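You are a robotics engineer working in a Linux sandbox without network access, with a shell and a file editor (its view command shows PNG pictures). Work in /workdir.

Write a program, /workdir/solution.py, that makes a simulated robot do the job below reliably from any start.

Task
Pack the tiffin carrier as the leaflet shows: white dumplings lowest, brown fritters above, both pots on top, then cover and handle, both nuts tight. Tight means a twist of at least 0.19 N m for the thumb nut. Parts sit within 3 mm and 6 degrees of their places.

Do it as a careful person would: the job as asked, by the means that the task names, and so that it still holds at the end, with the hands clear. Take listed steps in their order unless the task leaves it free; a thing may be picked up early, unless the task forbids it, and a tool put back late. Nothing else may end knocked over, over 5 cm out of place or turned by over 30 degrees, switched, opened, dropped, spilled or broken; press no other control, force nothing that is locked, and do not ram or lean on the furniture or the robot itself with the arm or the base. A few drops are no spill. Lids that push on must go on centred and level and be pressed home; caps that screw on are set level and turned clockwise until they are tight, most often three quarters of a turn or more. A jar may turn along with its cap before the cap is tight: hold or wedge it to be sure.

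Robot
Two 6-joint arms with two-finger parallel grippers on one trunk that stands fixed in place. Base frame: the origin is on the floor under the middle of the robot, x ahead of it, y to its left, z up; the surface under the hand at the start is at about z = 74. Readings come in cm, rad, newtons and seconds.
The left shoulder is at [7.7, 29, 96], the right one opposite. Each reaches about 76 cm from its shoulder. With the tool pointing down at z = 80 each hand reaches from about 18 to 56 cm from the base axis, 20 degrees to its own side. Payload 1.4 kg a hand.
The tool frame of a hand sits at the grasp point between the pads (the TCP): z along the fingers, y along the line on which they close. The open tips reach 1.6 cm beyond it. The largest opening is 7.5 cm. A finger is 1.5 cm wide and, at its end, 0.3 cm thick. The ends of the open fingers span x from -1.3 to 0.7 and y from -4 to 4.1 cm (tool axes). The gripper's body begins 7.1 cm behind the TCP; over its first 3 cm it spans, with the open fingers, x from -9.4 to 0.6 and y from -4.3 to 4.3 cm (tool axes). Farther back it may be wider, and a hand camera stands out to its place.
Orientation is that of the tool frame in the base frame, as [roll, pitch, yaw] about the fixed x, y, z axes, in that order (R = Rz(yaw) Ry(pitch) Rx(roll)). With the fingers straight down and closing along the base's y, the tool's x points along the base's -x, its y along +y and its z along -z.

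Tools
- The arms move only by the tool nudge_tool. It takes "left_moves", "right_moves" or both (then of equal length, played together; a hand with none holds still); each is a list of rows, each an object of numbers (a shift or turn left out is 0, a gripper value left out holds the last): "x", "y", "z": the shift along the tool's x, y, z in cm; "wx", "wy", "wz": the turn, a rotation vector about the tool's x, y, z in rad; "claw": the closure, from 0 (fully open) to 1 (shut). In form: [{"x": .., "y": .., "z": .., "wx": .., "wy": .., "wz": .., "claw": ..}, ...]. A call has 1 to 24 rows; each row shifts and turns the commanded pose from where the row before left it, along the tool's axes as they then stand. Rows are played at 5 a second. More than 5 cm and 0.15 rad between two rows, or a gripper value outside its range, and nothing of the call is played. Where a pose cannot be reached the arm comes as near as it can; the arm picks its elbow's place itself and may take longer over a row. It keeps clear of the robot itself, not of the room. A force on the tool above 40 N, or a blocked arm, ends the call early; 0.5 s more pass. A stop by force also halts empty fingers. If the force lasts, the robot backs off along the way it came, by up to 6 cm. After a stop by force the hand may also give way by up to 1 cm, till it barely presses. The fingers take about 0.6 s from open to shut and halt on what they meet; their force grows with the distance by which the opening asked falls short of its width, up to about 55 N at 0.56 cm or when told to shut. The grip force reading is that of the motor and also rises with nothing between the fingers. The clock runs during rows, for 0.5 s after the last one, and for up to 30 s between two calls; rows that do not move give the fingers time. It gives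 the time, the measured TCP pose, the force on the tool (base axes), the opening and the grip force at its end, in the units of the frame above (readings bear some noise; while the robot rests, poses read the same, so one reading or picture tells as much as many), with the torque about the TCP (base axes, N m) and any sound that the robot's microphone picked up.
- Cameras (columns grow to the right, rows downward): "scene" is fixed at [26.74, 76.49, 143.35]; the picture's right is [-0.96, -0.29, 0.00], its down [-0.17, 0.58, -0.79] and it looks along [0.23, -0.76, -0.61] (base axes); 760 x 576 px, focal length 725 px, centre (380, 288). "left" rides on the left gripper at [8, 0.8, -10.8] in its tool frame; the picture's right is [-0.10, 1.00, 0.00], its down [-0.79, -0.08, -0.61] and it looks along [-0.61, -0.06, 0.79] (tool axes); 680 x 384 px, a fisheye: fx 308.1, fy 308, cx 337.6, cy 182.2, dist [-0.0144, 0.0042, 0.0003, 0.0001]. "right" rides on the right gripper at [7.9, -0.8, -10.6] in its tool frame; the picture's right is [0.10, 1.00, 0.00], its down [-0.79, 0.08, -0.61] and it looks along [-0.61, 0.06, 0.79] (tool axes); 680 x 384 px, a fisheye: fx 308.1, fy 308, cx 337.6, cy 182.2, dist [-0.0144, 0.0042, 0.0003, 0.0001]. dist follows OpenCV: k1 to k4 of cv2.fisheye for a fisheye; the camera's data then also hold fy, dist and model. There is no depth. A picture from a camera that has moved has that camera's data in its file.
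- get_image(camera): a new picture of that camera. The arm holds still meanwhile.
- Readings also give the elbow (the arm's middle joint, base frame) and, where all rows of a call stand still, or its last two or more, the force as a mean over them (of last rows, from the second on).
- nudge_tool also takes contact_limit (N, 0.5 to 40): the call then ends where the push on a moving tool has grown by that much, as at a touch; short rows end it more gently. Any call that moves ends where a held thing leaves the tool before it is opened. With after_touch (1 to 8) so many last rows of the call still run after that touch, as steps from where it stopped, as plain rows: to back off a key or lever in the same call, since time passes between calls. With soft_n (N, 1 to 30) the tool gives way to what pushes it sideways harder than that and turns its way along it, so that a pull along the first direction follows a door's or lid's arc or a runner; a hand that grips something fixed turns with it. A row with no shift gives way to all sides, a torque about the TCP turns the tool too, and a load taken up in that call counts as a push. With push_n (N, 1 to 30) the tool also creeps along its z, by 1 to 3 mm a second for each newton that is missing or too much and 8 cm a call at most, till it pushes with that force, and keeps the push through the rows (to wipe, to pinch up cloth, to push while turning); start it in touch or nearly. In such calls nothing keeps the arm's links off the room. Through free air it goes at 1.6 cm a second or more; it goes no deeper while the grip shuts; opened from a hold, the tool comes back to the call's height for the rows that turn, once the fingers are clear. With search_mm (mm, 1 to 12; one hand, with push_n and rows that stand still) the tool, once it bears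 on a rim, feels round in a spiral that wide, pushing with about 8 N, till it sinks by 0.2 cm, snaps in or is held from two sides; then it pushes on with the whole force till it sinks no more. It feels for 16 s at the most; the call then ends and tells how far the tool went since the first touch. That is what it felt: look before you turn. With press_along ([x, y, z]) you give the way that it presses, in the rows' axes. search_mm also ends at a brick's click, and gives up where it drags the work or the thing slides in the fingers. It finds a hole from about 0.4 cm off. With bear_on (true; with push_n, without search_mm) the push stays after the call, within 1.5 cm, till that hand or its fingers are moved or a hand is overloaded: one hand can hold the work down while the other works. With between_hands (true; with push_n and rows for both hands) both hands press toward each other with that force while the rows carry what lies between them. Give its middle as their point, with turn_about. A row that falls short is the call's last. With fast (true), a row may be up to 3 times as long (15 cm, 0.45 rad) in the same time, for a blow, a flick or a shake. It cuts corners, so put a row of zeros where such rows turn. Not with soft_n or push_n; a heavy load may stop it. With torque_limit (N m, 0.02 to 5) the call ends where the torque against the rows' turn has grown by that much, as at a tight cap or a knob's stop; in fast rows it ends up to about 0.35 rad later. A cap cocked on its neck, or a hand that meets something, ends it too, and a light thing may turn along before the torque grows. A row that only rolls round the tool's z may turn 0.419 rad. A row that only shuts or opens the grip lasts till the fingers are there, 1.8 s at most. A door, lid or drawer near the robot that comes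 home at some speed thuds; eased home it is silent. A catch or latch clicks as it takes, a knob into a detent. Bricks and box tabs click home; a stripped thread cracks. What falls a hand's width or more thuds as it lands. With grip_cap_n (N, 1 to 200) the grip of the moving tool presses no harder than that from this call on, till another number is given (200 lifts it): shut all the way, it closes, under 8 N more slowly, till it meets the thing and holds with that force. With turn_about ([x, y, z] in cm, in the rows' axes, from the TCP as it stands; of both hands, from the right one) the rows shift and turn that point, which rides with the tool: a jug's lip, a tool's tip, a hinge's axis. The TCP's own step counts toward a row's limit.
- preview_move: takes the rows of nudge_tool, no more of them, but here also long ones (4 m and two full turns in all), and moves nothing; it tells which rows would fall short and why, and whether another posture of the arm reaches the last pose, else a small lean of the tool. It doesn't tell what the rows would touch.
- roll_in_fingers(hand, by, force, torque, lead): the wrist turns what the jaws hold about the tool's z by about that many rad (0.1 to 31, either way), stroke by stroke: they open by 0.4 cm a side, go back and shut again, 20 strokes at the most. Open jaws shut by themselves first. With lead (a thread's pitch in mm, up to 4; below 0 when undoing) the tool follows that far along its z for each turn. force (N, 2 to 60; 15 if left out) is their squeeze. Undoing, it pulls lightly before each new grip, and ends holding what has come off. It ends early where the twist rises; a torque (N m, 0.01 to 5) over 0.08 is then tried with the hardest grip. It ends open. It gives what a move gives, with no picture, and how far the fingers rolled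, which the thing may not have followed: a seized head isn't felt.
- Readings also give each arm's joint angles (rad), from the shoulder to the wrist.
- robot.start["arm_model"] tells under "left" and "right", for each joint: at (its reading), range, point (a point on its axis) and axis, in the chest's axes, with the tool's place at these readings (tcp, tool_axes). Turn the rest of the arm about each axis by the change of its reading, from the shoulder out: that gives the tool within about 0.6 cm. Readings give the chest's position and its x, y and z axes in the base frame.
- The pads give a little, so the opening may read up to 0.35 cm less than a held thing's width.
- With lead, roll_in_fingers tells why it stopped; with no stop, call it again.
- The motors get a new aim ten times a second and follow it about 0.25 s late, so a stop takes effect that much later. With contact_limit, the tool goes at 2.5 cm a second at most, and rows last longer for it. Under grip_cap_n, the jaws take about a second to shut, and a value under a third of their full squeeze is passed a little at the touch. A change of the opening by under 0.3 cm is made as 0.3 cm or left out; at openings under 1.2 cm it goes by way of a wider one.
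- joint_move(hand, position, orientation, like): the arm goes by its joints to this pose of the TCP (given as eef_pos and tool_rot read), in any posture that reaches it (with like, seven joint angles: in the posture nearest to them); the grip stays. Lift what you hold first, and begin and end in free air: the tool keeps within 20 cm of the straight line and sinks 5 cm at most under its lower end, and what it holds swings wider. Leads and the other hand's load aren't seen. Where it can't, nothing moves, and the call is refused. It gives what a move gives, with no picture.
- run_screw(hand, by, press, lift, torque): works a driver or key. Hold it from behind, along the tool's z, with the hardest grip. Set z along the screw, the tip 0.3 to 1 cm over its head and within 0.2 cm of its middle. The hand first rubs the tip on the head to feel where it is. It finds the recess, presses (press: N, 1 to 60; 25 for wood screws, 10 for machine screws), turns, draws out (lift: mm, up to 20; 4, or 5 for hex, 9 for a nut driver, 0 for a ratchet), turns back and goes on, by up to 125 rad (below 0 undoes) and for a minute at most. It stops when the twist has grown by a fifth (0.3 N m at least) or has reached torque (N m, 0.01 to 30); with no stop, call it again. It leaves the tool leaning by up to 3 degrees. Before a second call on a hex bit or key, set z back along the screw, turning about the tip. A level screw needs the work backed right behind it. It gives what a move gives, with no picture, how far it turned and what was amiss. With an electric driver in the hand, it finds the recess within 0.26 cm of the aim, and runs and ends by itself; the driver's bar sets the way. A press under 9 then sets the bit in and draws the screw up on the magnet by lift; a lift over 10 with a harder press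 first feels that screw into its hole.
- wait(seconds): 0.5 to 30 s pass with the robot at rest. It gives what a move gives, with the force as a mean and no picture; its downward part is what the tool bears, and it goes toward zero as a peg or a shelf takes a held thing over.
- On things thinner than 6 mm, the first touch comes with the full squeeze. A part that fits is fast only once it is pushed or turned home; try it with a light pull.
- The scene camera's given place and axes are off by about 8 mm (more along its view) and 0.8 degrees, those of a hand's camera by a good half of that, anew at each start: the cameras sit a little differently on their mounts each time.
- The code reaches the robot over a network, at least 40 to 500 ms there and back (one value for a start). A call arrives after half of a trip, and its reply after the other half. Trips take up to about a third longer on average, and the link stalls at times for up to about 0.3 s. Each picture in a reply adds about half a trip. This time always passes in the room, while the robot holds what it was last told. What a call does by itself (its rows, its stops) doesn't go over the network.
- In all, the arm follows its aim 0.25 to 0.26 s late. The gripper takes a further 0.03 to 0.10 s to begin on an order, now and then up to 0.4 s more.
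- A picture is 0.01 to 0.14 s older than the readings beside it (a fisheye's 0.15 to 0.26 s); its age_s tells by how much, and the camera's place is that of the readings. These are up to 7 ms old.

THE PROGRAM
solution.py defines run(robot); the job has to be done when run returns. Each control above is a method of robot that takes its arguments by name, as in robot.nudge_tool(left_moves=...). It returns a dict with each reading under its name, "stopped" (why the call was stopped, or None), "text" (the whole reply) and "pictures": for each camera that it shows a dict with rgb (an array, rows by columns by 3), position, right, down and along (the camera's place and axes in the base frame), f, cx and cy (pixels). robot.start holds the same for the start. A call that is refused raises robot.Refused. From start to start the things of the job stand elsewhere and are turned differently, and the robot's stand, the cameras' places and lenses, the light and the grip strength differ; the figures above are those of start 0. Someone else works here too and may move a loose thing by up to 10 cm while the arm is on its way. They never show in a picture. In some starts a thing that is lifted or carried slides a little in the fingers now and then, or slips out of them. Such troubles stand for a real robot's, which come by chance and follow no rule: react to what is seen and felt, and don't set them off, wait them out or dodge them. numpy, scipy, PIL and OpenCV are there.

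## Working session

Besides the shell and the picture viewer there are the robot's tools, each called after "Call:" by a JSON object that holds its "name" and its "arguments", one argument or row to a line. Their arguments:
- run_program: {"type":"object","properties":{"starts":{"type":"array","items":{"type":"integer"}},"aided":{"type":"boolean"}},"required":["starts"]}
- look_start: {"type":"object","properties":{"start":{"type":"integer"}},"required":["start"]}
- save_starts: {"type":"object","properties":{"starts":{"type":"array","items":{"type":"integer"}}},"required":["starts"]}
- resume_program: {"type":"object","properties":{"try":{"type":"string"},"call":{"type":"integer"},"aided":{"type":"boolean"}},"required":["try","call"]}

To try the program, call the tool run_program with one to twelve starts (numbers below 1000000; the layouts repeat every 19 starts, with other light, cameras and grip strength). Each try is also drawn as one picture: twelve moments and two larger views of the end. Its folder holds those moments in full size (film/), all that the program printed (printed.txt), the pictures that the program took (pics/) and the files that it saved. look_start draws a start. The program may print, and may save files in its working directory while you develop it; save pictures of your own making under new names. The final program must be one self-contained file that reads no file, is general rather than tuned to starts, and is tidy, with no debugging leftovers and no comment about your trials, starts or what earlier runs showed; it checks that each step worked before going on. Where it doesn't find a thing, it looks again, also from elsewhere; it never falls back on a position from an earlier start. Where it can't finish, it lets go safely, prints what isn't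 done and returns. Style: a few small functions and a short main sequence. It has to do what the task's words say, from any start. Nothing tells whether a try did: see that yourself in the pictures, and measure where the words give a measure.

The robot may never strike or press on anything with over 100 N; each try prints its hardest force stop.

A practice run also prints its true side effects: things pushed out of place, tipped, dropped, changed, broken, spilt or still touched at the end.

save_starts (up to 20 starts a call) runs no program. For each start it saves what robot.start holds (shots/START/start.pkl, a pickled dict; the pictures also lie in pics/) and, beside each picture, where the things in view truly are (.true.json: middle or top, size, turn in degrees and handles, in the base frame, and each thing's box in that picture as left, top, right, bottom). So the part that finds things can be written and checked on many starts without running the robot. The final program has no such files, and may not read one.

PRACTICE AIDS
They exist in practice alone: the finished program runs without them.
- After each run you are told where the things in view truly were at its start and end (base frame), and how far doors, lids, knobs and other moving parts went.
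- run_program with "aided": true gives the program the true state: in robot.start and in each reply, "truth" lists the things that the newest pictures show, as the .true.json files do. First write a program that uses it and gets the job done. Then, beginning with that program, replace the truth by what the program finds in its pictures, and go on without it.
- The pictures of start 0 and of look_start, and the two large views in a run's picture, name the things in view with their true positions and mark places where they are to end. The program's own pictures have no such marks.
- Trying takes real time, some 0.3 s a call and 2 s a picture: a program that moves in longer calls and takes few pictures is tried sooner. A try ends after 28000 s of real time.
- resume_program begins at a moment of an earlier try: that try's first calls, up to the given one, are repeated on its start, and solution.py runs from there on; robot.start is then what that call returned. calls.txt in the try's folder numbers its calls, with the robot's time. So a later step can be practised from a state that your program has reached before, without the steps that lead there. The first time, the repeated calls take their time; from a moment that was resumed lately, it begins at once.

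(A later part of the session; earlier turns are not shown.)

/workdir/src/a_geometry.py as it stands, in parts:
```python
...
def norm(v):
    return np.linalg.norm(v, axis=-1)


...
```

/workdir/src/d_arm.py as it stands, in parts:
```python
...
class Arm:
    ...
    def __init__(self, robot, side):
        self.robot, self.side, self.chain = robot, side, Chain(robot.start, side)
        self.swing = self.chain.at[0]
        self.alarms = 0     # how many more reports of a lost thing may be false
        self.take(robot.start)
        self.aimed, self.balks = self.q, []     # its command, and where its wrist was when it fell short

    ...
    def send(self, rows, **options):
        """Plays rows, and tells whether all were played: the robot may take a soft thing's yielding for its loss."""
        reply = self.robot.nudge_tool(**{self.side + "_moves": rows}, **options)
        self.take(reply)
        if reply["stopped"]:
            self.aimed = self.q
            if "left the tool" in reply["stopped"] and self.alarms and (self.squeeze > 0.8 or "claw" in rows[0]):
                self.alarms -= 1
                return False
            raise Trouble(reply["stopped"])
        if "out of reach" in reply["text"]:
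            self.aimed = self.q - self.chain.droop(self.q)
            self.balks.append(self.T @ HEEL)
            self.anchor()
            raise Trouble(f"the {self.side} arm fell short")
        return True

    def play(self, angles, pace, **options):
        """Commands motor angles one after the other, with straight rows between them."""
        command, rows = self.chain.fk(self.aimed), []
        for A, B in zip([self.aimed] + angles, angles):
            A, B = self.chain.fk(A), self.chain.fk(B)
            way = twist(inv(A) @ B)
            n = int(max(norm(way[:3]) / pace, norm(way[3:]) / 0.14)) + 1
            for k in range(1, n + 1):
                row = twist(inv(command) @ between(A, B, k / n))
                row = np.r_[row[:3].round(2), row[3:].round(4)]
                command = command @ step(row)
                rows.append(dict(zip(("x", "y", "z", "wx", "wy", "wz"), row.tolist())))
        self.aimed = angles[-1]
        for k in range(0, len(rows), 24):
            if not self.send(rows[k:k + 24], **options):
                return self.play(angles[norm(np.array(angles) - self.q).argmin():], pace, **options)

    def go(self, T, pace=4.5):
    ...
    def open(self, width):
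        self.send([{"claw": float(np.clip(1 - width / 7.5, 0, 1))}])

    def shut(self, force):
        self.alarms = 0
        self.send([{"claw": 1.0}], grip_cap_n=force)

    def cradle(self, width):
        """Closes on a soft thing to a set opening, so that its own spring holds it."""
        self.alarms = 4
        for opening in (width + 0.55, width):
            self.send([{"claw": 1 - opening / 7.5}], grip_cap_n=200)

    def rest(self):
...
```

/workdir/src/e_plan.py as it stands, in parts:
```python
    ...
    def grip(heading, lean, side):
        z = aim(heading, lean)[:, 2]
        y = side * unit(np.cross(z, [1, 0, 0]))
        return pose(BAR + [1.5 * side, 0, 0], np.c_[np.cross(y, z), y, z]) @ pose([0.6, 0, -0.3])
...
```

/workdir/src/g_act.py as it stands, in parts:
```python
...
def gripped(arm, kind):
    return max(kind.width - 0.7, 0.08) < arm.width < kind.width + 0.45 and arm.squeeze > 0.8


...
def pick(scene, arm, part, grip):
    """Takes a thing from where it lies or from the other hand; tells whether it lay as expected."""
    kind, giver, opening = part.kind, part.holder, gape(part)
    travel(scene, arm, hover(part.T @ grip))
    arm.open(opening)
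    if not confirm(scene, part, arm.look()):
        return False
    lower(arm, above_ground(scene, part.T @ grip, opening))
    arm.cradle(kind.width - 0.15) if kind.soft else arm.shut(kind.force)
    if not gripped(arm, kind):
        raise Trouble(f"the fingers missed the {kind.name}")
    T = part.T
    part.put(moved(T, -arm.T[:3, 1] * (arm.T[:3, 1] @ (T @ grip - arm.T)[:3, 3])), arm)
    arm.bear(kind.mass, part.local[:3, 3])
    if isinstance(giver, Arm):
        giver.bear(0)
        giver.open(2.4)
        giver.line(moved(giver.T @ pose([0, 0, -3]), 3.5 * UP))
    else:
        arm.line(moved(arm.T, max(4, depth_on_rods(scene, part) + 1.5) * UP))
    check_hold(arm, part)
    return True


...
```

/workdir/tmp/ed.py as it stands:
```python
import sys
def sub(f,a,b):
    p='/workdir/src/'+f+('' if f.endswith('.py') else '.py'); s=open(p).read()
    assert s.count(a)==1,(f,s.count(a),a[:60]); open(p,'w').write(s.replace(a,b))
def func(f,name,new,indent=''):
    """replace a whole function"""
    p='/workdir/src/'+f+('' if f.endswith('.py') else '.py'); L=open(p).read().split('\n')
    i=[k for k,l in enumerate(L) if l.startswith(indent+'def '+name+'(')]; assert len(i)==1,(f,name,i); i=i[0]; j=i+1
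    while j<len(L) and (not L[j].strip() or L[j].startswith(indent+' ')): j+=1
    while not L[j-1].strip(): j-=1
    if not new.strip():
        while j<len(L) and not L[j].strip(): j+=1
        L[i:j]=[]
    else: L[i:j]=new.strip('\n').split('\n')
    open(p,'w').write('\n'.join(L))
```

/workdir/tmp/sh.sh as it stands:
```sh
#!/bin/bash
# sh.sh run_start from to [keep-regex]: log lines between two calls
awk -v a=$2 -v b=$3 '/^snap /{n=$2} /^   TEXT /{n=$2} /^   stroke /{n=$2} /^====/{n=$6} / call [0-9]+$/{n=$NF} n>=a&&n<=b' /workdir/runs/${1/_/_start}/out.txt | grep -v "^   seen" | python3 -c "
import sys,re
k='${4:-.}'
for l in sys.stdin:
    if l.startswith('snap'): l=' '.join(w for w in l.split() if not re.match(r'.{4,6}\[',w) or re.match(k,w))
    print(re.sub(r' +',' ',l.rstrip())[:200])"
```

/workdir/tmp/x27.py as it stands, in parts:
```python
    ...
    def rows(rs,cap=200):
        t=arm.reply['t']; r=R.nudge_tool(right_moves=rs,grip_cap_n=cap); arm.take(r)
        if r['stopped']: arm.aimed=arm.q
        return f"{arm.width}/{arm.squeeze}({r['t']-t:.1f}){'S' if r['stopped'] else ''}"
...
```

Call:
{"name": "run_program", "arguments": {
  "starts": [38,40,41,44,46,47],
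  "aided": true
}}

```text
start 38: the program ran to its end; ended at 1249 s after 729 calls; force stops 0; side effects: none; picture: runs/061_start38/film.png
truly, at the start (base frame, cm): tiffin carrier middle [65.3, -10.2, 82.5], turned -83.0 degrees; four-well tier middle [70.2, 28.3, 77.4], turned -128.0 degrees; rice dumpling middle [50.7, 2.0, 76.4], turned 171.0 degrees; rice dumpling middle [48.7, -6.4, 76.4], turned -90.0 degrees; rice dumpling middle [51.7, -13.1, 76.4], turned 3.0 degrees; rice dumpling middle [48.7, -19.2, 76.4], turned -90.0 degrees; four-well tier middle [46.2, 24.5, 77.5], turned -86.0 degrees; unniyappam fritter middle [39.7, 1.5, 76.4], turned 55.0 degrees; unniyappam fritter middle [42.3, -6.4, 76.4], turned -90.0 degrees; unniyappam fritter middle [42.3, -12.8, 76.4], turned -90.0 degrees; unniyappam fritter middle [39.7, -18.2, 76.4], turned 85.0 degrees; two-well tier middle [67.1, -50.5, 77.5], turned -131.0 degrees; chutney pot middle [68.8, 9.4, 77.0], turned -74.0 degrees; chutney pot middle [58.3, 5.4, 76.5], turned -28.0 degrees; carrier cover middle [42.8, -45.3, 76.4], turned 105.0 degrees; carrying handle middle [60.1, -30.3, 78.0], turned 0.0 degrees
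truly, at the end (base frame, cm): tiffin carrier middle [65.3, -10.2, 82.5], turned -83.0 degrees; four-well tier middle [70.2, 28.3, 77.4], turned -128.0 degrees; rice dumpling middle [51.0, 1.8, 76.4], turned 170.0 degrees; rice dumpling middle [48.7, -6.5, 76.4], turned -89.0 degrees; rice dumpling middle [51.7, -13.1, 76.4], turned 3.0 degrees; rice dumpling middle [48.6, -18.9, 76.4], turned -90.0 degrees; four-well tier middle [46.2, 24.5, 77.5], turned -86.0 degrees; unniyappam fritter middle [39.7, 1.6, 76.4], turned 55.0 degrees; unniyappam fritter middle [42.3, -6.3, 76.4], turned -90.0 degrees; unniyappam fritter middle [42.3, -12.7, 76.4], turned -90.0 degrees; unniyappam fritter middle [39.7, -18.2, 76.4], turned 85.0 degrees; two-well tier middle [67.1, -50.5, 77.5], turned -131.0 degrees; chutney pot middle [68.8, 9.4, 77.0], turned -74.0 degrees; chutney pot middle [58.3, 5.4, 76.5], turned -28.0 degrees; carrier cover middle [42.8, -45.3, 76.4], turned 105.0 degrees; carrying handle middle [60.1, -30.3, 78.0], turned 0.0 degrees
0 troubles; The carrier is packed.

start 40: the program ran to its end; ended at 1210 s after 858 calls; force stops 0; side effects: none; picture: runs/061_start40/film.png
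truly, at the start (base frame, cm): tiffin carrier middle [51.5, 3.7, 82.5], turned -89.0 degrees; four-well tier middle [55.8, 38.1, 77.5], turned -16.0 degrees; rice dumpling middle [38.4, 10.7, 76.4], turned 112.0 degrees; rice dumpling middle [39.2, 5.2, 76.4], turned 174.0 degrees; rice dumpling middle [36.5, -0.7, 76.4], turned 146.0 degrees; rice dumpling middle [37.0, -7.6, 76.4], turned 95.0 degrees; four-well tier middle [35.6, 35.6, 77.5], turned -92.0 degrees; unniyappam fritter middle [29.0, 6.7, 76.4], turned 84.0 degrees; unniyappam fritter middle [31.0, 1.7, 76.4], turned -89.0 degrees; unniyappam fritter middle [29.3, -4.0, 76.4], turned 35.0 degrees; unniyappam fritter middle [31.3, -11.1, 76.4], turned -89.0 degrees; two-well tier middle [59.5, -42.1, 77.5], turned -122.0 degrees; chutney pot middle [55.5, 24.6, 77.0], turned 7.0 degrees; chutney pot middle [45.4, 20.1, 77.0], turned -92.0 degrees; carrier cover middle [32.5, -41.0, 76.4], turned 141.0 degrees; carrying handle middle [46.9, -18.5, 78.0], turned -27.0 degrees
truly, at the end (base frame, cm): tiffin carrier middle [51.5, 3.7, 82.5], turned -89.0 degrees; four-well tier middle [55.8, 38.1, 77.5], turned -16.0 degrees; rice dumpling middle [38.4, 10.7, 76.4], turned 112.0 degrees; rice dumpling middle [39.1, 5.0, 76.4], turned 174.0 degrees; rice dumpling middle [36.2, -0.6, 76.4], turned 145.0 degrees; rice dumpling middle [36.8, -7.2, 76.4], turned 90.0 degrees; four-well tier middle [35.6, 35.6, 77.5], turned -92.0 degrees; unniyappam fritter middle [29.0, 6.7, 76.4], turned 84.0 degrees; unniyappam fritter middle [31.0, 1.7, 76.4], turned -89.0 degrees; unniyappam fritter middle [29.3, -4.0, 76.4], turned 35.0 degrees; unniyappam fritter middle [31.3, -11.1, 76.4], turned -89.0 degrees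; two-well tier middle [59.5, -42.1, 77.5], turned -122.0 degrees; chutney pot middle [55.5, 24.6, 77.0], turned 7.0 degrees; chutney pot middle [45.4, 20.1, 77.0], turned -92.0 degrees; carrier cover middle [32.5, -41.0, 76.4], turned 141.0 degrees; carrying handle middle [46.9, -18.5, 78.0], turned -27.0 degrees
0 troubles; The carrier is packed.

start 41: the program ran to its end; ended at 1322 s after 796 calls; force stops 0; side effects: none; picture: runs/061_start41/film.png
truly, at the start (base frame, cm): tiffin carrier middle [51.1, -13.9, 82.5], turned -92.0 degrees; four-well tier middle [53.1, 23.3, 77.5], turned -50.0 degrees; rice dumpling middle [31.9, 1.3, 75.7], turned 169.0 degrees; rice dumpling middle [31.8, -11.2, 76.4], turned -104.0 degrees; rice dumpling middle [33.7, -17.8, 76.4], turned -90.0 degrees; rice dumpling middle [32.1, -26.4, 76.4], turned 148.0 degrees; four-well tier middle [28.1, 27.8, 77.5], turned -147.0 degrees; unniyappam fritter middle [26.0, -3.1, 76.4], turned -63.0 degrees; unniyappam fritter middle [24.3, -11.1, 76.4], turned -54.0 degrees; unniyappam fritter middle [25.2, -20.4, 76.4], turned -144.0 degrees; unniyappam fritter middle [24.8, -30.5, 75.6], turned -20.0 degrees; two-well tier middle [47.3, -51.6, 77.5], turned -92.0 degrees; chutney pot middle [35.0, 12.2, 77.0], turned -73.0 degrees; chutney pot middle [38.9, 4.1, 77.0], turned 168.0 degrees; carrier cover middle [30.9, -50.9, 76.4], turned -92.0 degrees; carrying handle middle [44.7, -36.2, 78.0], turned -2.0 degrees
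truly, at the end (base frame, cm): tiffin carrier middle [51.1, -13.9, 82.5], turned -92.0 degrees; four-well tier middle [53.1, 23.3, 77.5], turned -50.0 degrees; rice dumpling middle [31.9, 1.3, 75.7], turned 169.0 degrees; rice dumpling middle [31.9, -11.5, 76.4], turned -105.0 degrees; rice dumpling middle [33.9, -18.0, 76.4], turned -87.0 degrees; rice dumpling middle [31.8, -26.2, 76.4], turned 145.0 degrees; four-well tier middle [28.1, 27.8, 77.5], turned -147.0 degrees; unniyappam fritter middle [26.0, -3.1, 76.4], turned -63.0 degrees; unniyappam fritter middle [24.3, -11.1, 76.4], turned -54.0 degrees; unniyappam fritter middle [25.2, -20.4, 76.4], turned -144.0 degrees; unniyappam fritter middle [24.8, -30.5, 75.6], turned -20.0 degrees; two-well tier middle [47.3, -51.6, 77.5], turned -92.0 degrees; chutney pot middle [35.0, 12.2, 77.0], turned -73.0 degrees; chutney pot middle [38.9, 4.1, 77.0], turned 168.0 degrees; carrier cover middle [30.9, -50.9, 76.4], turned -92.0 degrees; carrying handle middle [44.7, -36.2, 78.0], turned -2.0 degrees
0 troubles; The carrier is packed.

start 44: the program ran to its end; ended at 1233 s after 744 calls; force stops 0; side effects: carrier dumpling broken; carrier dumpling broken; picture: runs/061_start44/film.png
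truly, at the start (base frame, cm): tiffin carrier middle [65.0, -6.9, 82.5], turned -84.0 degrees; four-well tier middle [68.6, 31.2, 77.5], turned -118.0 degrees; rice dumpling middle [52.1, 4.6, 76.4], turned 78.0 degrees; rice dumpling middle [52.1, -1.8, 76.4], turned -111.0 degrees; rice dumpling middle [50.2, -10.8, 76.4], turned -94.0 degrees; rice dumpling middle [50.5, -18.0, 76.4], turned -94.0 degrees; four-well tier middle [42.2, 33.1, 77.5], turned -99.0 degrees; unniyappam fritter middle [45.5, 1.6, 76.4], turned -94.0 degrees; unniyappam fritter middle [45.0, -4.7, 76.4], turned -94.0 degrees; unniyappam fritter middle [44.6, -11.1, 76.4], turned -94.0 degrees; unniyappam fritter middle [44.1, -17.5, 76.4], turned -94.0 degrees; two-well tier middle [66.1, -51.2, 77.5], turned -6.0 degrees; chutney pot middle [70.9, 15.2, 77.0], turned 178.0 degrees; chutney pot middle [60.3, 12.0, 77.0], turned -116.0 degrees; carrier cover middle [44.4, -51.6, 76.4], turned 163.0 degrees; carrying handle middle [55.5, -31.4, 78.0], turned 155.0 degrees
truly, at the end (base frame, cm): tiffin carrier middle [65.0, -6.9, 82.5], turned -84.0 degrees; four-well tier middle [68.6, 31.2, 77.5], turned -118.0 degrees; rice dumpling middle [52.1, 4.6, 76.4], turned 79.0 degrees; rice dumpling middle [51.6, -1.6, 76.4], turned -109.0 degrees; rice dumpling middle [50.2, -10.9, 76.4], turned -94.0 degrees; rice dumpling middle [50.6, -17.9, 76.4], turned -95.0 degrees; four-well tier middle [42.2, 33.1, 77.5], turned -99.0 degrees; unniyappam fritter middle [45.6, 1.6, 76.4], turned -94.0 degrees; unniyappam fritter middle [45.1, -4.7, 76.4], turned -94.0 degrees; unniyappam fritter middle [44.6, -11.1, 76.4], turned -94.0 degrees; unniyappam fritter middle [44.1, -17.5, 76.4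], turned -94.0 degrees; two-well tier middle [66.1, -51.2, 77.5], turned -6.0 degrees; chutney pot middle [70.9, 15.2, 77.0], turned 178.0 degrees; chutney pot middle [60.3, 12.0, 77.0], turned -116.0 degrees; carrier cover middle [44.4, -51.6, 76.4], turned 163.0 degrees; carrying handle middle [55.5, -31.4, 78.0], turned 155.0 degrees
0 troubles; The carrier is packed.

start 46: the program ran to its end; ended at 1270 s after 815 calls; force stops 0; side effects: carrier dumpling broken; picture: runs/061_start46/film.png
truly, at the start (base frame, cm): tiffin carrier middle [66.6, -10.8, 82.5], turned -87.0 degrees; four-well tier middle [73.8, 24.1, 77.4], turned 68.0 degrees; rice dumpling middle [52.4, -2.2, 76.4], turned -159.0 degrees; rice dumpling middle [53.1, -11.9, 76.4], turned -88.0 degrees; rice dumpling middle [53.4, -18.3, 76.4], turned -88.0 degrees; rice dumpling middle [53.7, -24.7, 76.4], turned -88.0 degrees; four-well tier middle [45.6, 29.9, 77.5], turned -101.0 degrees; unniyappam fritter middle [46.4, -5.7, 76.4], turned -88.0 degrees; unniyappam fritter middle [46.7, -12.1, 76.4], turned -88.0 degrees; unniyappam fritter middle [44.3, -20.1, 76.4], turned -173.0 degrees; unniyappam fritter middle [46.0, -27.7, 76.4], turned -134.0 degrees; two-well tier middle [71.1, -55.0, 77.5], turned 22.0 degrees; chutney pot middle [72.3, 7.5, 77.0], turned 80.0 degrees; chutney pot middle [52.4, 13.6, 77.0], turned 37.0 degrees; carrier cover middle [50.4, -52.3, 76.4], turned -86.0 degrees; carrying handle middle [50.9, -37.9, 78.0], turned -178.0 degrees
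truly, at the end (base frame, cm): tiffin carrier middle [66.6, -10.8, 82.5], turned -87.0 degrees; four-well tier middle [73.8, 24.1, 77.4], turned 68.0 degrees; rice dumpling middle [52.4, -2.2, 76.4], turned -159.0 degrees; rice dumpling middle [52.7, -11.2, 76.4], turned -92.0 degrees; rice dumpling middle [53.1, -17.7, 76.4], turned -87.0 degrees; rice dumpling middle [53.9, -24.3, 76.4], turned -91.0 degrees; four-well tier middle [45.6, 29.9, 77.5], turned -101.0 degrees; unniyappam fritter middle [46.4, -5.7, 76.4], turned -87.0 degrees; unniyappam fritter middle [46.7, -12.1, 76.4], turned -87.0 degrees; unniyappam fritter middle [44.3, -20.1, 76.4], turned -173.0 degrees; unniyappam fritter middle [46.0, -27.6, 76.4], turned -134.0 degrees; two-well tier middle [71.1, -55.0, 77.5], turned 22.0 degrees; chutney pot middle [72.3, 7.5, 77.0], turned 80.0 degrees; chutney pot middle [52.4, 13.6, 77.0], turned 37.0 degrees; carrier cover middle [50.4, -52.3, 76.4], turned -86.0 degrees; carrying handle middle [50.9, -37.9, 78.0], turned -178.0 degrees
0 troubles; The carrier is packed.

start 47: the program ran to its end; ended at 1197 s after 829 calls; force stops 0; side effects: carrier dumpling broken; picture: runs/061_start47/film.png
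truly, at the start (base frame, cm): tiffin carrier middle [58.5, -13.5, 82.5], turned -100.0 degrees; four-well tier middle [63.7, 33.1, 77.5], turned -110.0 degrees; rice dumpling middle [43.7, 7.0, 75.7], turned 92.0 degrees; rice dumpling middle [43.6, -5.6, 76.4], turned -119.0 degrees; rice dumpling middle [42.4, -12.7, 76.4], turned -19.0 degrees; rice dumpling middle [45.0, -20.9, 76.4], turned -140.0 degrees; four-well tier middle [40.8, 27.1, 77.5], turned -87.0 degrees; unniyappam fritter middle [35.8, -0.1, 76.4], turned -168.0 degrees; unniyappam fritter middle [34.8, -5.9, 76.4], turned -178.0 degrees; unniyappam fritter middle [36.5, -15.1, 76.4], turned -88.0 degrees; unniyappam fritter middle [36.6, -21.5, 76.4], turned -88.0 degrees; two-well tier middle [59.8, -46.5, 77.5], turned 66.0 degrees; chutney pot middle [64.9, 12.8, 77.0], turned 108.0 degrees; chutney pot middle [52.7, 14.4, 77.0], turned -100.0 degrees; carrier cover middle [36.6, -52.4, 76.4], turned -87.0 degrees; carrying handle middle [56.1, -28.9, 78.0], turned -1.0 degrees
truly, at the end (base frame, cm): tiffin carrier middle [58.5, -13.5, 82.5], turned -100.0 degrees; four-well tier middle [63.7, 33.1, 77.5], turned -110.0 degrees; rice dumpling middle [43.7, 7.0, 75.7], turned 92.0 degrees; rice dumpling middle [43.2, -5.3, 76.4], turned -119.0 degrees; rice dumpling middle [42.4, -12.6, 76.4], turned -19.0 degrees; rice dumpling middle [45.0, -20.7, 76.4], turned -137.0 degrees; four-well tier middle [40.8, 27.1, 77.5], turned -87.0 degrees; unniyappam fritter middle [35.8, -0.1, 76.4], turned -168.0 degrees; unniyappam fritter middle [34.8, -5.8, 76.4], turned -178.0 degrees; unniyappam fritter middle [36.5, -15.1, 76.4], turned -88.0 degrees; unniyappam fritter middle [36.6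, -21.5, 76.4], turned -88.0 degrees; two-well tier middle [59.8, -46.5, 77.5], turned 66.0 degrees; chutney pot middle [64.9, 12.8, 77.0], turned 108.0 degrees; chutney pot middle [52.7, 14.4, 77.0], turned -100.0 degrees; carrier cover middle [36.6, -52.4, 76.4], turned -87.0 degrees; carrying handle middle [56.1, -28.9, 78.0], turned -1.0 degrees
0 troubles; The carrier is packed.
```

```bash
cd /workdir; cat > tmp/t94.py <<'E'
import glob,numpy as np,sys
D=[]
for f in sorted(glob.glob(f'runs/{sys.argv[1]}_*/out.txt')):
    L=[l.split() for l in open(f) if l.startswith('REP')]
    prev=None
    for i,l in enumerate(L):
        cap,w0,w1,f1,t,s,w2,f2=map(float,l[4:])
        if l[1]!=prev: bad=False; prev=l[1]
        if bad: continue
        nxt=[list(map(float,x[-2:])) for x in L[i+1:i+4] if x[1]==l[1]]
        low=lambda w,f:f<(3.42-w)*7.5-.9
        dent=w2<2.68 or (len(nxt)>0 and all(low(*x) for x in nxt) and (low(w2,f2) or w2<2.86 or f2>6))
        if dent: bad=True; print(f[14:16],*l[1:],nxt)
        D.append((cap,w0,w1,f1,t,s,w2,f2,dent))
D=np.array(D,float)
for cap in np.unique(D[:,0]):
  for a,b in ((4.0,4.14),(4.14,4.165),(4.165,4.195),(4.195,4.28),(4.28,4.5)):
    d=D[(D[:,0]==cap)&(D[:,1]>=a)&(D[:,1]<b)]
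    if len(d): print(cap,a,'n',len(d),'dent',int(d[:,8].sum()),'light',((d[:,2]>3.335)&(d[:,3]<1.5)).sum(),'late',((d[:,3]<2.5)&(d[:,2]-d[:,6]>.08)).sum(),'deep',(d[:,6]<3).sum(),'stops',d[:,5].sum(),np.percentile(d[:,6],[0,5,25,50,75,95]).round(2))
d=D[(D[:,1]<4.28)&(D[:,3]<2.5)&(D[:,2]-D[:,6]>.08)]; print(d[:,:8])
E
python3 tmp/t94.py 061
```

```text
38 0 dumpling right 0.0 4.35 3.43 0.6 1.4 0 2.69 6.0 [[3.09, 1.5], [2.96, 2.4], [3.16, 0.7]]
41 0 dumpling right 2.82 4.13 3.15 0.9 1.6 0 3.15 1.0 [[3.16, 0.8], [3.11, 0.8]]
41 1 dumpling right 0.0 4.39 3.38 0.8 1.8 0 2.57 12.8 []
44 0 dumpling right 0.0 4.38 3.39 0.6 1.6 0 2.55 7.2 []
44 1 dumpling left 0.0 4.41 2.62 16.1 3.0 0 2.48 5.8 []
46 0 dumpling right 0.0 4.41 2.83 8.1 2.1 0 2.42 4.7 []
47 0 dumpling right 0.0 4.43 3.02 19.1 1.9 0 2.48 9.0 []
0.0 4.0 n 51 dent 0 light 3 late 3 deep 12 stops 0.0 [2.88 2.96 3.07 3.08 3.16 3.26]
0.0 4.14 n 57 dent 0 light 0 late 1 deep 4 stops 0.0 [2.79 2.99 3.09 3.1  3.16 3.27]
0.0 4.165 n 87 dent 0 light 0 late 1 deep 1 stops 0.0 [2.83 3.11 3.13 3.2  3.25 3.3 ]
0.0 4.195 n 70 dent 0 light 0 late 1 deep 1 stops 0.0 [2.87 3.11 3.22 3.25 3.3  3.33]
0.0 4.28 n 289 dent 6 light 89 late 38 deep 69 stops 0.0 [2.42 2.9  3.01 3.1  3.25 3.37]
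2.82 4.0 n 61 dent 1 light 3 late 3 deep 11 stops 0.0 [2.94 2.96 3.08 3.08 3.25 3.26]
2.82 4.14 n 49 dent 0 light 1 late 0 deep 2 stops 0.0 [2.96 3.08 3.09 3.1  3.21 3.29]
2.82 4.165 n 82 dent 0 light 0 late 0 deep 0 stops 0.0 [3.01 3.11 3.11 3.18 3.23 3.3 ]
2.82 4.195 n 85 dent 0 light 0 late 1 deep 2 stops 0.0 [2.87 3.14 3.22 3.23 3.26 3.33]
2.82 4.28 n 264 dent 0 light 92 late 43 deep 64 stops 0.0 [2.69 2.9  3.01 3.08 3.23 3.37]
[[2.82 4.11 3.43 0.9  1.5  0.   2.96 3.5 ]
 [0.   4.15 3.26 1.   1.4  0.   2.79 4.2 ]
 [0.   4.13 3.43 0.3  1.4  0.   2.97 3.2 ]
 [2.82 4.13 3.43 0.5  1.4  0.   2.97 3.2 ]
 [0.   4.13 3.43 0.4  1.4  0.   2.97 3.1 ]
 [2.82 4.2  3.29 0.9  1.3  0.   2.87 4.2 ]
 [0.   4.17 3.29 0.5  1.4  0.   2.83 3.9 ]
 [0.   4.2  3.29 0.7  1.3  0.   2.87 3.6 ]
 [2.82 4.12 3.44 0.3  1.1  0.   2.96 3.7 ]
 [0.   4.12 3.44 1.2  1.1  0.   2.98 3.5 ]]
```

```bash
cd /workdir; python3 - <<'E'
import sys; sys.path.insert(0,'tmp')
from ed import *
f='src/d_arm.py'
sub(f,'''        self.alarms = 0     # how many more reports of a lost thing may be false\n''','')
sub(f,'''        """Plays rows, and tells whether all were played: the robot may take a soft thing's yielding for its loss."""\n''','')
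sub(f,'''            if "left the tool" in reply["stopped"] and self.alarms and (self.squeeze > 0.8 or "claw" in rows[0]):
                self.alarms -= 1
                return False
''','')
sub(f,'''arm fell short")
        return True
''','''arm fell short")
''')
sub(f,'''            if not self.send(rows[k:k + 24], **options):
                return self.play(angles[norm(np.array(angles) - self.q).argmin():], pace, **options)
''','''            self.send(rows[k:k + 24], **options)
''')
sub(f,'''        self.send([{"claw": float(np.clip(1 - width / 7.5, 0, 1))}])
''','''        self.send([{"claw": float(np.clip(1 - width / 7.5, 0, 1))}], grip_cap_n=200)
''')
sub(f,'''        self.alarms = 0
        self.send([{"claw": 1.0}]''','''        self.send([{"claw": 1.0}]''')
sub(f,'''        """Closes on a soft thing to a set opening, so that its own spring holds it."""
        self.alarms = 4
        for opening in (width + 0.55, width):
            self.send([{"claw": 1 - opening / 7.5}], grip_cap_n=200)
''','''        """Takes a soft thing with the lightest grip. The fingers close in steps of 0.3 cm, so they start from where
        one step ends at the width at which it is held, and are not asked to go much farther."""
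        self.open(width + 0.99)
        self.send([{"claw": 1 - (width - 0.38) / 7.5}], grip_cap_n=1)
''')
f='src/g_act.py'
sub(f,"arm.cradle(kind.width - 0.15) if","arm.cradle(kind.width) if")
sub(f,'''    return max(kind.width - 0.7, 0.08) < arm.width < kind.width + 0.45 and arm.squeeze > 0.8
''','''    pressing = arm.squeeze > 0.7 or kind.soft and arm.width > kind.width - 0.17
    return pressing and max(kind.width - 0.7, 0.08) < arm.width < kind.width + 0.45
''')
E
grep -n "send(\|alarms\|\.open(" src/[a-y]*.py; bash tmp/sh.sh 052_38 683 760 'chut' | cut -c1-260 | head -60; sed -n 1,285p src/e_plan.py
```

```text
src/d_arm.py:22:        self.alarms = 0     # how many more reports of a lost thing may be false
src/d_arm.py:61:    def send(self, rows, **options):
src/d_arm.py:67:            if "left the tool" in reply["stopped"] and self.alarms and (self.squeeze > 0.8 or "claw" in rows[0]):
src/d_arm.py:68:                self.alarms -= 1
src/d_arm.py:92:            if not self.send(rows[k:k + 24], **options):
src/d_arm.py:140:        self.send([{"claw": float(np.clip(1 - width / 7.5, 0, 1))}])
src/d_arm.py:143:        self.alarms = 0
src/d_arm.py:144:        self.send([{"claw": 1.0}], grip_cap_n=force)
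src/d_arm.py:148:        self.alarms = 4
src/d_arm.py:150:            self.send([{"claw": 1 - opening / 7.5}], grip_cap_n=200)
src/g_act.py:95:        arm.open(7.5)
src/g_act.py:147:    arm.open(7.5)
src/g_act.py:284:    arm.open(opening)
src/g_act.py:296:        giver.open(2.4)
src/g_act.py:314:    arm.open(max(part.kind.width + 0.8, 1.4))
src/i_nuts.py:141:    arm.open(JAWS)
src/i_nuts.py:156:        arm.open(JAWS)
src/m_main.py:26:        arm.open(min(arm.width + 1.2, 7.5))
 TEXT 683 stopped in row 4 (right hand): the held thing left the tool; the commanded pose is now the measured one
 from fill/nest/travel/go/play/send call 683
Trouble with the pots: stopped in row 4 (right hand): the held thing left the tool; the commanded pose is now the measured one.
 wells [1.39 1.87]
 fill [] 0
 bring pot [56.96 2.55 76.1 ] left inf [0 0] [inf 8.4] [inf 1.9] meet inf
 from fill/bring call 743
Trouble with the pots: the pot is out of reach.
 wells [1.38 1.89]


# ---------------------------------------------------------------- the things and how to hold them

TABLE, TRAY, BOARD = 74.0, 74.8, 75.2   # heights of their tops
CELL = 0.25
GRID = np.float32(np.dstack(np.meshgrid(np.arange(16, 86, CELL), np.arange(-72, 52, CELL), indexing="ij")))
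TIPS, LUG = 16.95, 15.85                # heights over the carrier's foot: the rods' tips, the handle's lugs
TURNS = np.array([pose(R=yawed(a)) for a in range(0, 360, 5)])
LEANS = range(12, 53, 4)
CORNER = np.array([0.6, 0, 1.6])        # the lowest corner of a leaning finger, in the tool frame


def round_grip(low, lean):
    """A grip across an upright cylinder, with the fingers down to a height."""
    return pose([max(lean - 30, 0) / 100, 0, low], aim(0, lean)) @ pose(-CORNER)


def round_grips(low, leans=LEANS):
    return TURNS[:, None] @ np.array([round_grip(low, lean) for lean in leans])


def nut_grips():
    """Grips across the nut's disc, from all round it."""
    return TURNS[:, None] @ np.array([pose(1.12 * UP, aim(0, lean)) @ pose([-0.2, 0, -1]) for lean in range(-176, 181, 4)])


def wall_grips():
    return TURNS[:, None] @ np.array([pose([6.88, 0, 2.5 + max(lean - 44, 0) / 22], aim(side, lean)) @ pose(-CORNER)
                                      for side in (-90, 90) for lean in range(24, 69, 4)])


def bar_grips():
    """Grips across the handle's bar, near that end of it which the camera is over."""
    def grip(heading, lean, side):
        z = aim(heading, lean)[:, 2]
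        y = side * unit(np.cross(z, [1, 0, 0]))
        return pose(BAR + [1.5 * side, 0, 0], np.c_[np.cross(y, z), y, z]) @ pose([0.6, 0, -0.3])
    return np.array([[grip(a, lean, side) for side in (-1, 1) for lean in LEANS] for a in range(0, 360, 5)])


class Kind:
    """What all things of one sort have in common."""

    def __init__(self, name, count, outline, size, leans=(), mass=0, grips=None, width=0, force=200, under=None, spot=None):
        self.name, self.count, self.outline = name, count, outline
        self.radius, self.height = size
        self.leans = leans          # how far it may be found tilted
        self.mass, self.grips, self.width, self.force = mass, grips, width, force
        self.under, self.lugged = under, under is not None      # the height of its lugs' underside
        self.soft = outline is ball_outline
        self.spot = spot            # seen from above: height, and bounds of log(red/green) and log(green/blue)
        eyes = [[0, 1, 99.0]] + [60 * toward(a) + [0, 0, 5] for a in (0, 90, 180, 270)]
        cloud = np.concatenate([outline(np.array(eye))[:, :3] for eye in eyes])
        self.cloud = cloud[np.unique((cloud / 0.35).round(), axis=0, return_index=True)[1]]


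CARRIER = Kind("carrier", 1, carrier_outline, (7, 0.6), under=0)
FOUR = Kind("four-well tier", 2, tier_outline, (7, 4.55), (10,), 0.2, wall_grips(), 0.2, under=3.33)
TWO = Kind("two-well tier", 1, tier_outline, (7, 4.55), (10,), 0.2, wall_grips(), 0.2, under=3.33)
COVER = Kind("cover", 1, cover_outline, (7, 0.6), (10,), 0.1, round_grips(1.35, range(12, 65, 4)), 2.1, under=0)
HANDLE = Kind("handle", 1, handle_outline, (3, 5.5), (), 0.08, bar_grips(), 1.45, under=0)
DUMPLING = Kind("dumpling", 4, ball_outline, (1.75, 3.3), (), 0.02, round_grips(0.85), 3.2,
                spot=(1.3, (-0.02, 0.03), (0.08, 0.14)))
FRITTER = Kind("fritter", 4, ball_outline, (1.75, 3.3), (), 0.02, round_grips(0.85), 3.2,
               spot=(1.3, (0.36, 0.38), (0.6, 0.75)))
POT = Kind("pot", 2, pot_outline, (2.4, 3.6), (28, 90), 0.05, round_grips(2.4, range(0, 85, 4)), 4.85, 30,
           spot=(3.2, (0.5, -0.15), (1.5, 0.2)))
NUT = Kind("nut", 2, nut_outline, (1.3, 1.7), (45, 90, 180), 0.02, nut_grips(), 2.55,
           spot=(0.7, (0.04, 0.42), (0.36, 1.8)))


WELLS = {FOUR: np.array([(x, y, 0.35) for x in (-2.47, 2.47) for y in (-2.47, 2.47)]),
         TWO: np.array([(-3.35, 0, 0.35), (3.35, 0, 0.35)])}
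RINGS = {FOUR: 2.15, TWO: 2.75}     # the radius of their wells


class Thing:
    """A thing of the job. It lies loose, or it rides on a holder: an arm, the carrier or a tier."""

    def __init__(self, kind, T):
        self.kind = kind
        self.put(T)

    def put(self, T, holder=None):
        self.holder, self.local = holder, inv(holder.T) @ T if holder else T

    @property
    def T(self):
        return self.holder.T @ self.local if self.holder else self.local

    @property
    def middle(self):
        return apply(self.T, self.kind.height / 2 * UP)

    @property
    def cloud(self):
        return apply(self.T, self.kind.cloud)


class Scene:
    """The two arms and the things of the job."""

    def __init__(self, robot):
        self.arms = self.left, self.right = Arm(robot, "left"), Arm(robot, "right")
        self.things, self.carrier, self.leaflet = [], None, np.zeros((0, 3))
        self.doubts = []    # things that were seen too poorly to be counted
        self.floor = np.full(GRID.shape[:2], BOARD)
        self.aside = 0      # how far aside of their usual places the hands look about

    def other(self, arm):
        return self.left if arm is self.right else self.right

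    def on(self, holder, *kinds):
        return [t for t in self.things if t.holder is holder and (t.kind in kinds or not kinds)]

    def held(self, arm):
        return next(iter(self.on(arm)), None)

    def stack(self):
        """The carrier and the parts on its rods, from below."""
        return [self.carrier] + sorted(self.on(self.carrier, FOUR, TWO, COVER, HANDLE), key=lambda t: t.T[2, 3])

    def missing(self, kind):
        return kind.count - sum(t.kind is kind for t in self.things)

    def is_new(self, thing):
        """Whether a thing is one of those still missing, and not a known one seen anew."""
        return self.missing(thing.kind) and all(norm(t.middle - thing.middle) > 1.4 * min(t.kind.radius, thing.kind.radius)
                                                for t in self.things if t.kind.lugged == thing.kind.lugged)

    def obstacles(self, but=None):
        return np.concatenate([self.leaflet] + [t.cloud for t in self.things if t is not but])

    def ground(self, points):
        cells = np.clip((points[..., :2] - GRID[0, 0]) / CELL + 0.5, 0, np.array(self.floor.shape) - 1).astype(int)
        return self.floor[cells[..., 0], cells[..., 1]]


# ---------------------------------------------------------------- choosing grips

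HAND = np.array([(x, y, z) for x in np.linspace(-9.4, 0.6, 5) for y in (-4.5, 0, 4.5) for z in range(-22, -6, 3)]
                + [(x * (2.8 - z), y, z) for x in (0, -0.65) for y in (-2, 2) for z in (-4, -1.5, 1.5)]
                + [(8.5 + x, y, -11.5 + z) for x in (-1.3, 1.3) for y in (-1.8, 1.8) for z in (-1.3, 1.3)])


def strain(arm, T):
    """The cost of tool poses: it grows toward the arm's limits and is infinite beyond them."""
    chain, camera, heel = arm.chain, T @ [8, 0, -11, 1], T @ HEEL
    stand = np.maximum((23 - camera[..., 0]) * (camera[..., 2] < 95), 21 - heel[..., 0]).clip(0) / 3
    balked = sum(3.0 * (norm(heel - place) < 7) for place in arm.balks)
    T = inv(chain.level) @ T
    z = T[..., :3, 2]
    wrist = (T @ [-4.4, 0, -16.5, 1])[..., :3] - chain.base - chain.errors[6:9]
    out = unit(wrist * [1, 1, 0])
    side = np.cross(UP, out)
    ahead = unit(np.cross(z, side))
    down = np.cross(side, ahead)
    fourth = wrist - 7.37 * down - 2.0 * out - 4.1 * UP
    span = norm(fourth)
    forearm = np.arctan2(fourth[..., 2], (fourth * out).sum(-1)) - np.arccos(np.clip((span - 62 / span) / 50.4, 0, 1))
    pitch = np.degrees(forearm - np.arctan2(down[..., 2], (down * out).sum(-1))) - 13.7
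    roll = np.degrees(np.arccos(np.clip(-(T[..., :3, 0] * ahead).sum(-1), -1, 1)))
    yaw = np.degrees(np.arcsin(np.clip((z * side).sum(-1), -1, 1)))
    loads = np.array([np.maximum(span - 42, 0) / 8.7, np.maximum(30 - span, 0) / 12,
                      pitch / 82, yaw / 68, roll / 110, stand]) ** 4
    return np.where(loads.max(0) < 1, loads.sum(0) + balked, np.inf)


def hand_room(arm, T, points, opening=None):
    """The least distance of points from the hand at T; without an opening the fingers don't count."""
    local = np.float32((points - T[..., None, :3, 3]) @ T[..., :3, :3])
    x, y, z = local[..., 0], abs(local[..., 1]), local[..., 2]
    lens = apply(arm.chain.camera @ step(arm.chain.errors[9:]), [0, 0, -1])
    room = np.minimum(reduce(np.maximum, [x - 0.6, -9.4 - x, y - 4.5, z + 7.1, -22 - z]), norm(local - lens) - 1.9)
    if opening is not None:
        thick = np.interp(z, [-7.1, -3.4, -0.9, 1.6], [2.4, 1.75, 0.7, 0.3])
        room = np.minimum(room, reduce(np.maximum, [z - 1.6, -7.1 - z, x - 0.6, 0.84 * (0.646 * z - 1.81 - x),
                                                    opening / 2 - y, y - opening / 2 - thick]))
    return room.min(-1, initial=9)


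def clearance(scene, T, opening):
    """How far the hand at T stays above the table, the boards and the tray."""
    fingers = [(x, opening / 2 + y, z) for y in (-0.6, 0.4) for z in (1.6, 0.3, -1.2) for x in (0.6, 0.646 * z - 1.81)]
    camera = ring(1.75, 1.9, (8.6, -11.5), 12)[:, [0, 2, 1]]
    half = np.r_[fingers, camera, [(-9.4, 4.5, -7.1), (0.6, 4.5, -7.1)]]
    points = np.r_[half, half * [1, -1, 1]] @ np.swapaxes(T[..., :3, :3], -1, -2) + T[..., None, :3, 3]
    return (points[..., 2] - scene.ground(points)).min(-1)


def reach_costs(scene, arm, hands, opening, rises=(0, 4)):
    """The cost of poses for a hand that comes and leaves from above; it may stay a little high of them."""
    cost = sum(strain(arm, pose(UP * rise) @ hands) for rise in rises) / len(rises)
    within = np.isfinite(cost)
    lack = np.maximum(0.2 - clearance(scene, hands[within], opening), 0)
    cost[within] += np.where(lack < 0.55, 2 * lack, np.inf)
    return cost


def hand_costs(scene, arm, part, T, grips, opening, rises=(0, 4)):
    """The cost of grips on a part at T, with the other things round it."""
    hands, obstacles = T @ grips, scene.obstacles(part)
    cost = reach_costs(scene, arm, hands, opening, rises) + 1 + grips[..., 2, 2]
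    near, own = obstacles[norm(obstacles - T[:3, 3]) < 27], apply(T, part.kind.cloud)
    within = np.argwhere(np.isfinite(cost))
    for k in range(0, len(within), 40):
        k = tuple(within[k:k + 40].T)
        room = np.min([hand_room(arm, pose(UP * rise) @ hands[k], near, opening) for rise in rises]
                      + [hand_room(arm, hands[k], own)], 0)
        cost[k] += np.where(room > 0.05, 0.25 / np.maximum(room, 0.05), np.inf)
    if part.kind in WELLS:
        cost[abs(grips[..., 1, 3]) < 2.8] = np.inf      # not at the lugs
    return cost


def gape(part):
    """How far the fingers open to take a thing."""
    kind = part.kind
    return kind.width + (2.4 if kind.lugged else 1.0 if isinstance(part.holder, Thing) else 1.8)


def alike(kind, cost):
    """For each grip, the least cost among the grips that are the same on this thing."""
    if not kind.lugged:
        return np.broadcast_to(cost.min(0), cost.shape)
    twin = np.roll(cost, 36, 0)
    return np.minimum(cost, np.roll(twin, len(LEANS), 1) if kind is HANDLE else twin)


def best(cost):
    return np.unravel_index(cost.argmin(), cost.shape)


def hover(hand):
    """Where a hand stands to look at a thing before it takes it."""
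    return moved(hand @ pose([0, 0, -2]), 4 * UP)


def elbow_room(scene, *hands):
    """The least distance between one arm's limbs and the other's hand, with the hands at these poses."""
    angles = [arm.chain.motors(T) for arm, T in zip(scene.arms, hands)]
    if any(q is None for q in angles):
        return -np.inf
    limbs = [arm.chain.limbs(q) for arm, q in zip(scene.arms, angles)]
    return min(cKDTree(points).query(apply(T, HAND))[0].min() for points, T in zip(limbs, hands[::-1]))


def meeting(scene, kind, give, take):
    """The cost, both hands' grips, and the place in the air for passing a tier from the left to the right."""
    grips = kind.grips.reshape(-1, 4, 4)
    give, take = give.ravel(), take.ravel()
    lefts, rights = (np.argsort(cost)[:min(120, np.isfinite(cost).sum())] for cost in (give, take))
    if not len(lefts) or not len(rights):
        return [np.inf]
    away = {(x, y, 83): norm(scene.carrier.T[:2, 3] - (x, y)) for x in (30, 34, 38, 42) for y in (-16, -8, 0, 8, 16)}
    places = np.array([pose(spot) @ turn for spot in away if away[spot] > 22 for turn in TURNS[::2]])
    hands = [places @ grips[k, None] for k in (lefts, rights)]
    left, right = (np.float32(strain(arm, T) + np.where((T @ [0, 0, -20, 1])[..., 1] * side > 8, 0, np.inf))
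                   for arm, T, side in zip(scene.arms, hands, (1, -1)))
    room = np.array([hand_room(scene.left, grips[lefts], np.r_[apply(H, HAND), apply(hover(H), HAND)], 2) for H in grips[rights]])
    pairs = np.where(room > 4, 2 / np.maximum(room - 3, 1), np.inf).T + give[lefts, None] + take[rights]
    options, way = [], [np.inf]
    for k in range(len(places)):
        cost = pairs + left[:, k, None] + right[:, k]
        options.append((cost.min(), grips[lefts[best(cost)[0]]], grips[rights[best(cost)[1]]], places[k]))
    for cost, one, two, place in sorted(options, key=lambda option: option[0])[:120]:
        if cost < way[0]:
            cost += 0.4 * max(9 - elbow_room(scene, place @ one, hover(place @ two)), 0)
            way = min(way, [cost, one, two, place], key=lambda option: option[0])
    return way


def free_spots(scene, part):
    """Flat and free places on the boards and the tray that both arms reach well, or one of them."""
    lugged, floor, square = part.kind.lugged, scene.floor, np.ones((29, 29))
    flat = ((cv2.erode(floor, square) == cv2.dilate(floor, square)) & (floor > (TRAY if lugged else TABLE)))[::4, ::4]
    spots = np.dstack([GRID, floor])[::4, ::4][flat]
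    spots = spots[cKDTree(scene.obstacles(part)[:, :2]).query(spots[:, :2])[0] > (8.2 if lugged else 6.5)]
    chosen = []
    for arms, count in (scene.arms, 6), ([scene.left], 9), ([scene.right], 12):
        for spot in sorted(spots, key=lambda p: max(abs(norm((p - arm.chain.base)[:2]) - 42) for arm in arms)):
            if len(chosen) < count and all(norm(spot - other) > 5 for other in chosen):
                chosen.append(spot)
    return chosenTraceback (most recent call last):
  File "<stdin>", line 4, in <module>
  File "/workdir/tmp/ed.py", line 3, in sub
    p='/workdir/src/'+f+('' if f.endswith('.py') else '.py'); s=open(p).read()
                                                                ~~~~^^^
FileNotFoundError: [Errno 2] No such file or directory: '/workdir/src/src/d_arm.py'
```

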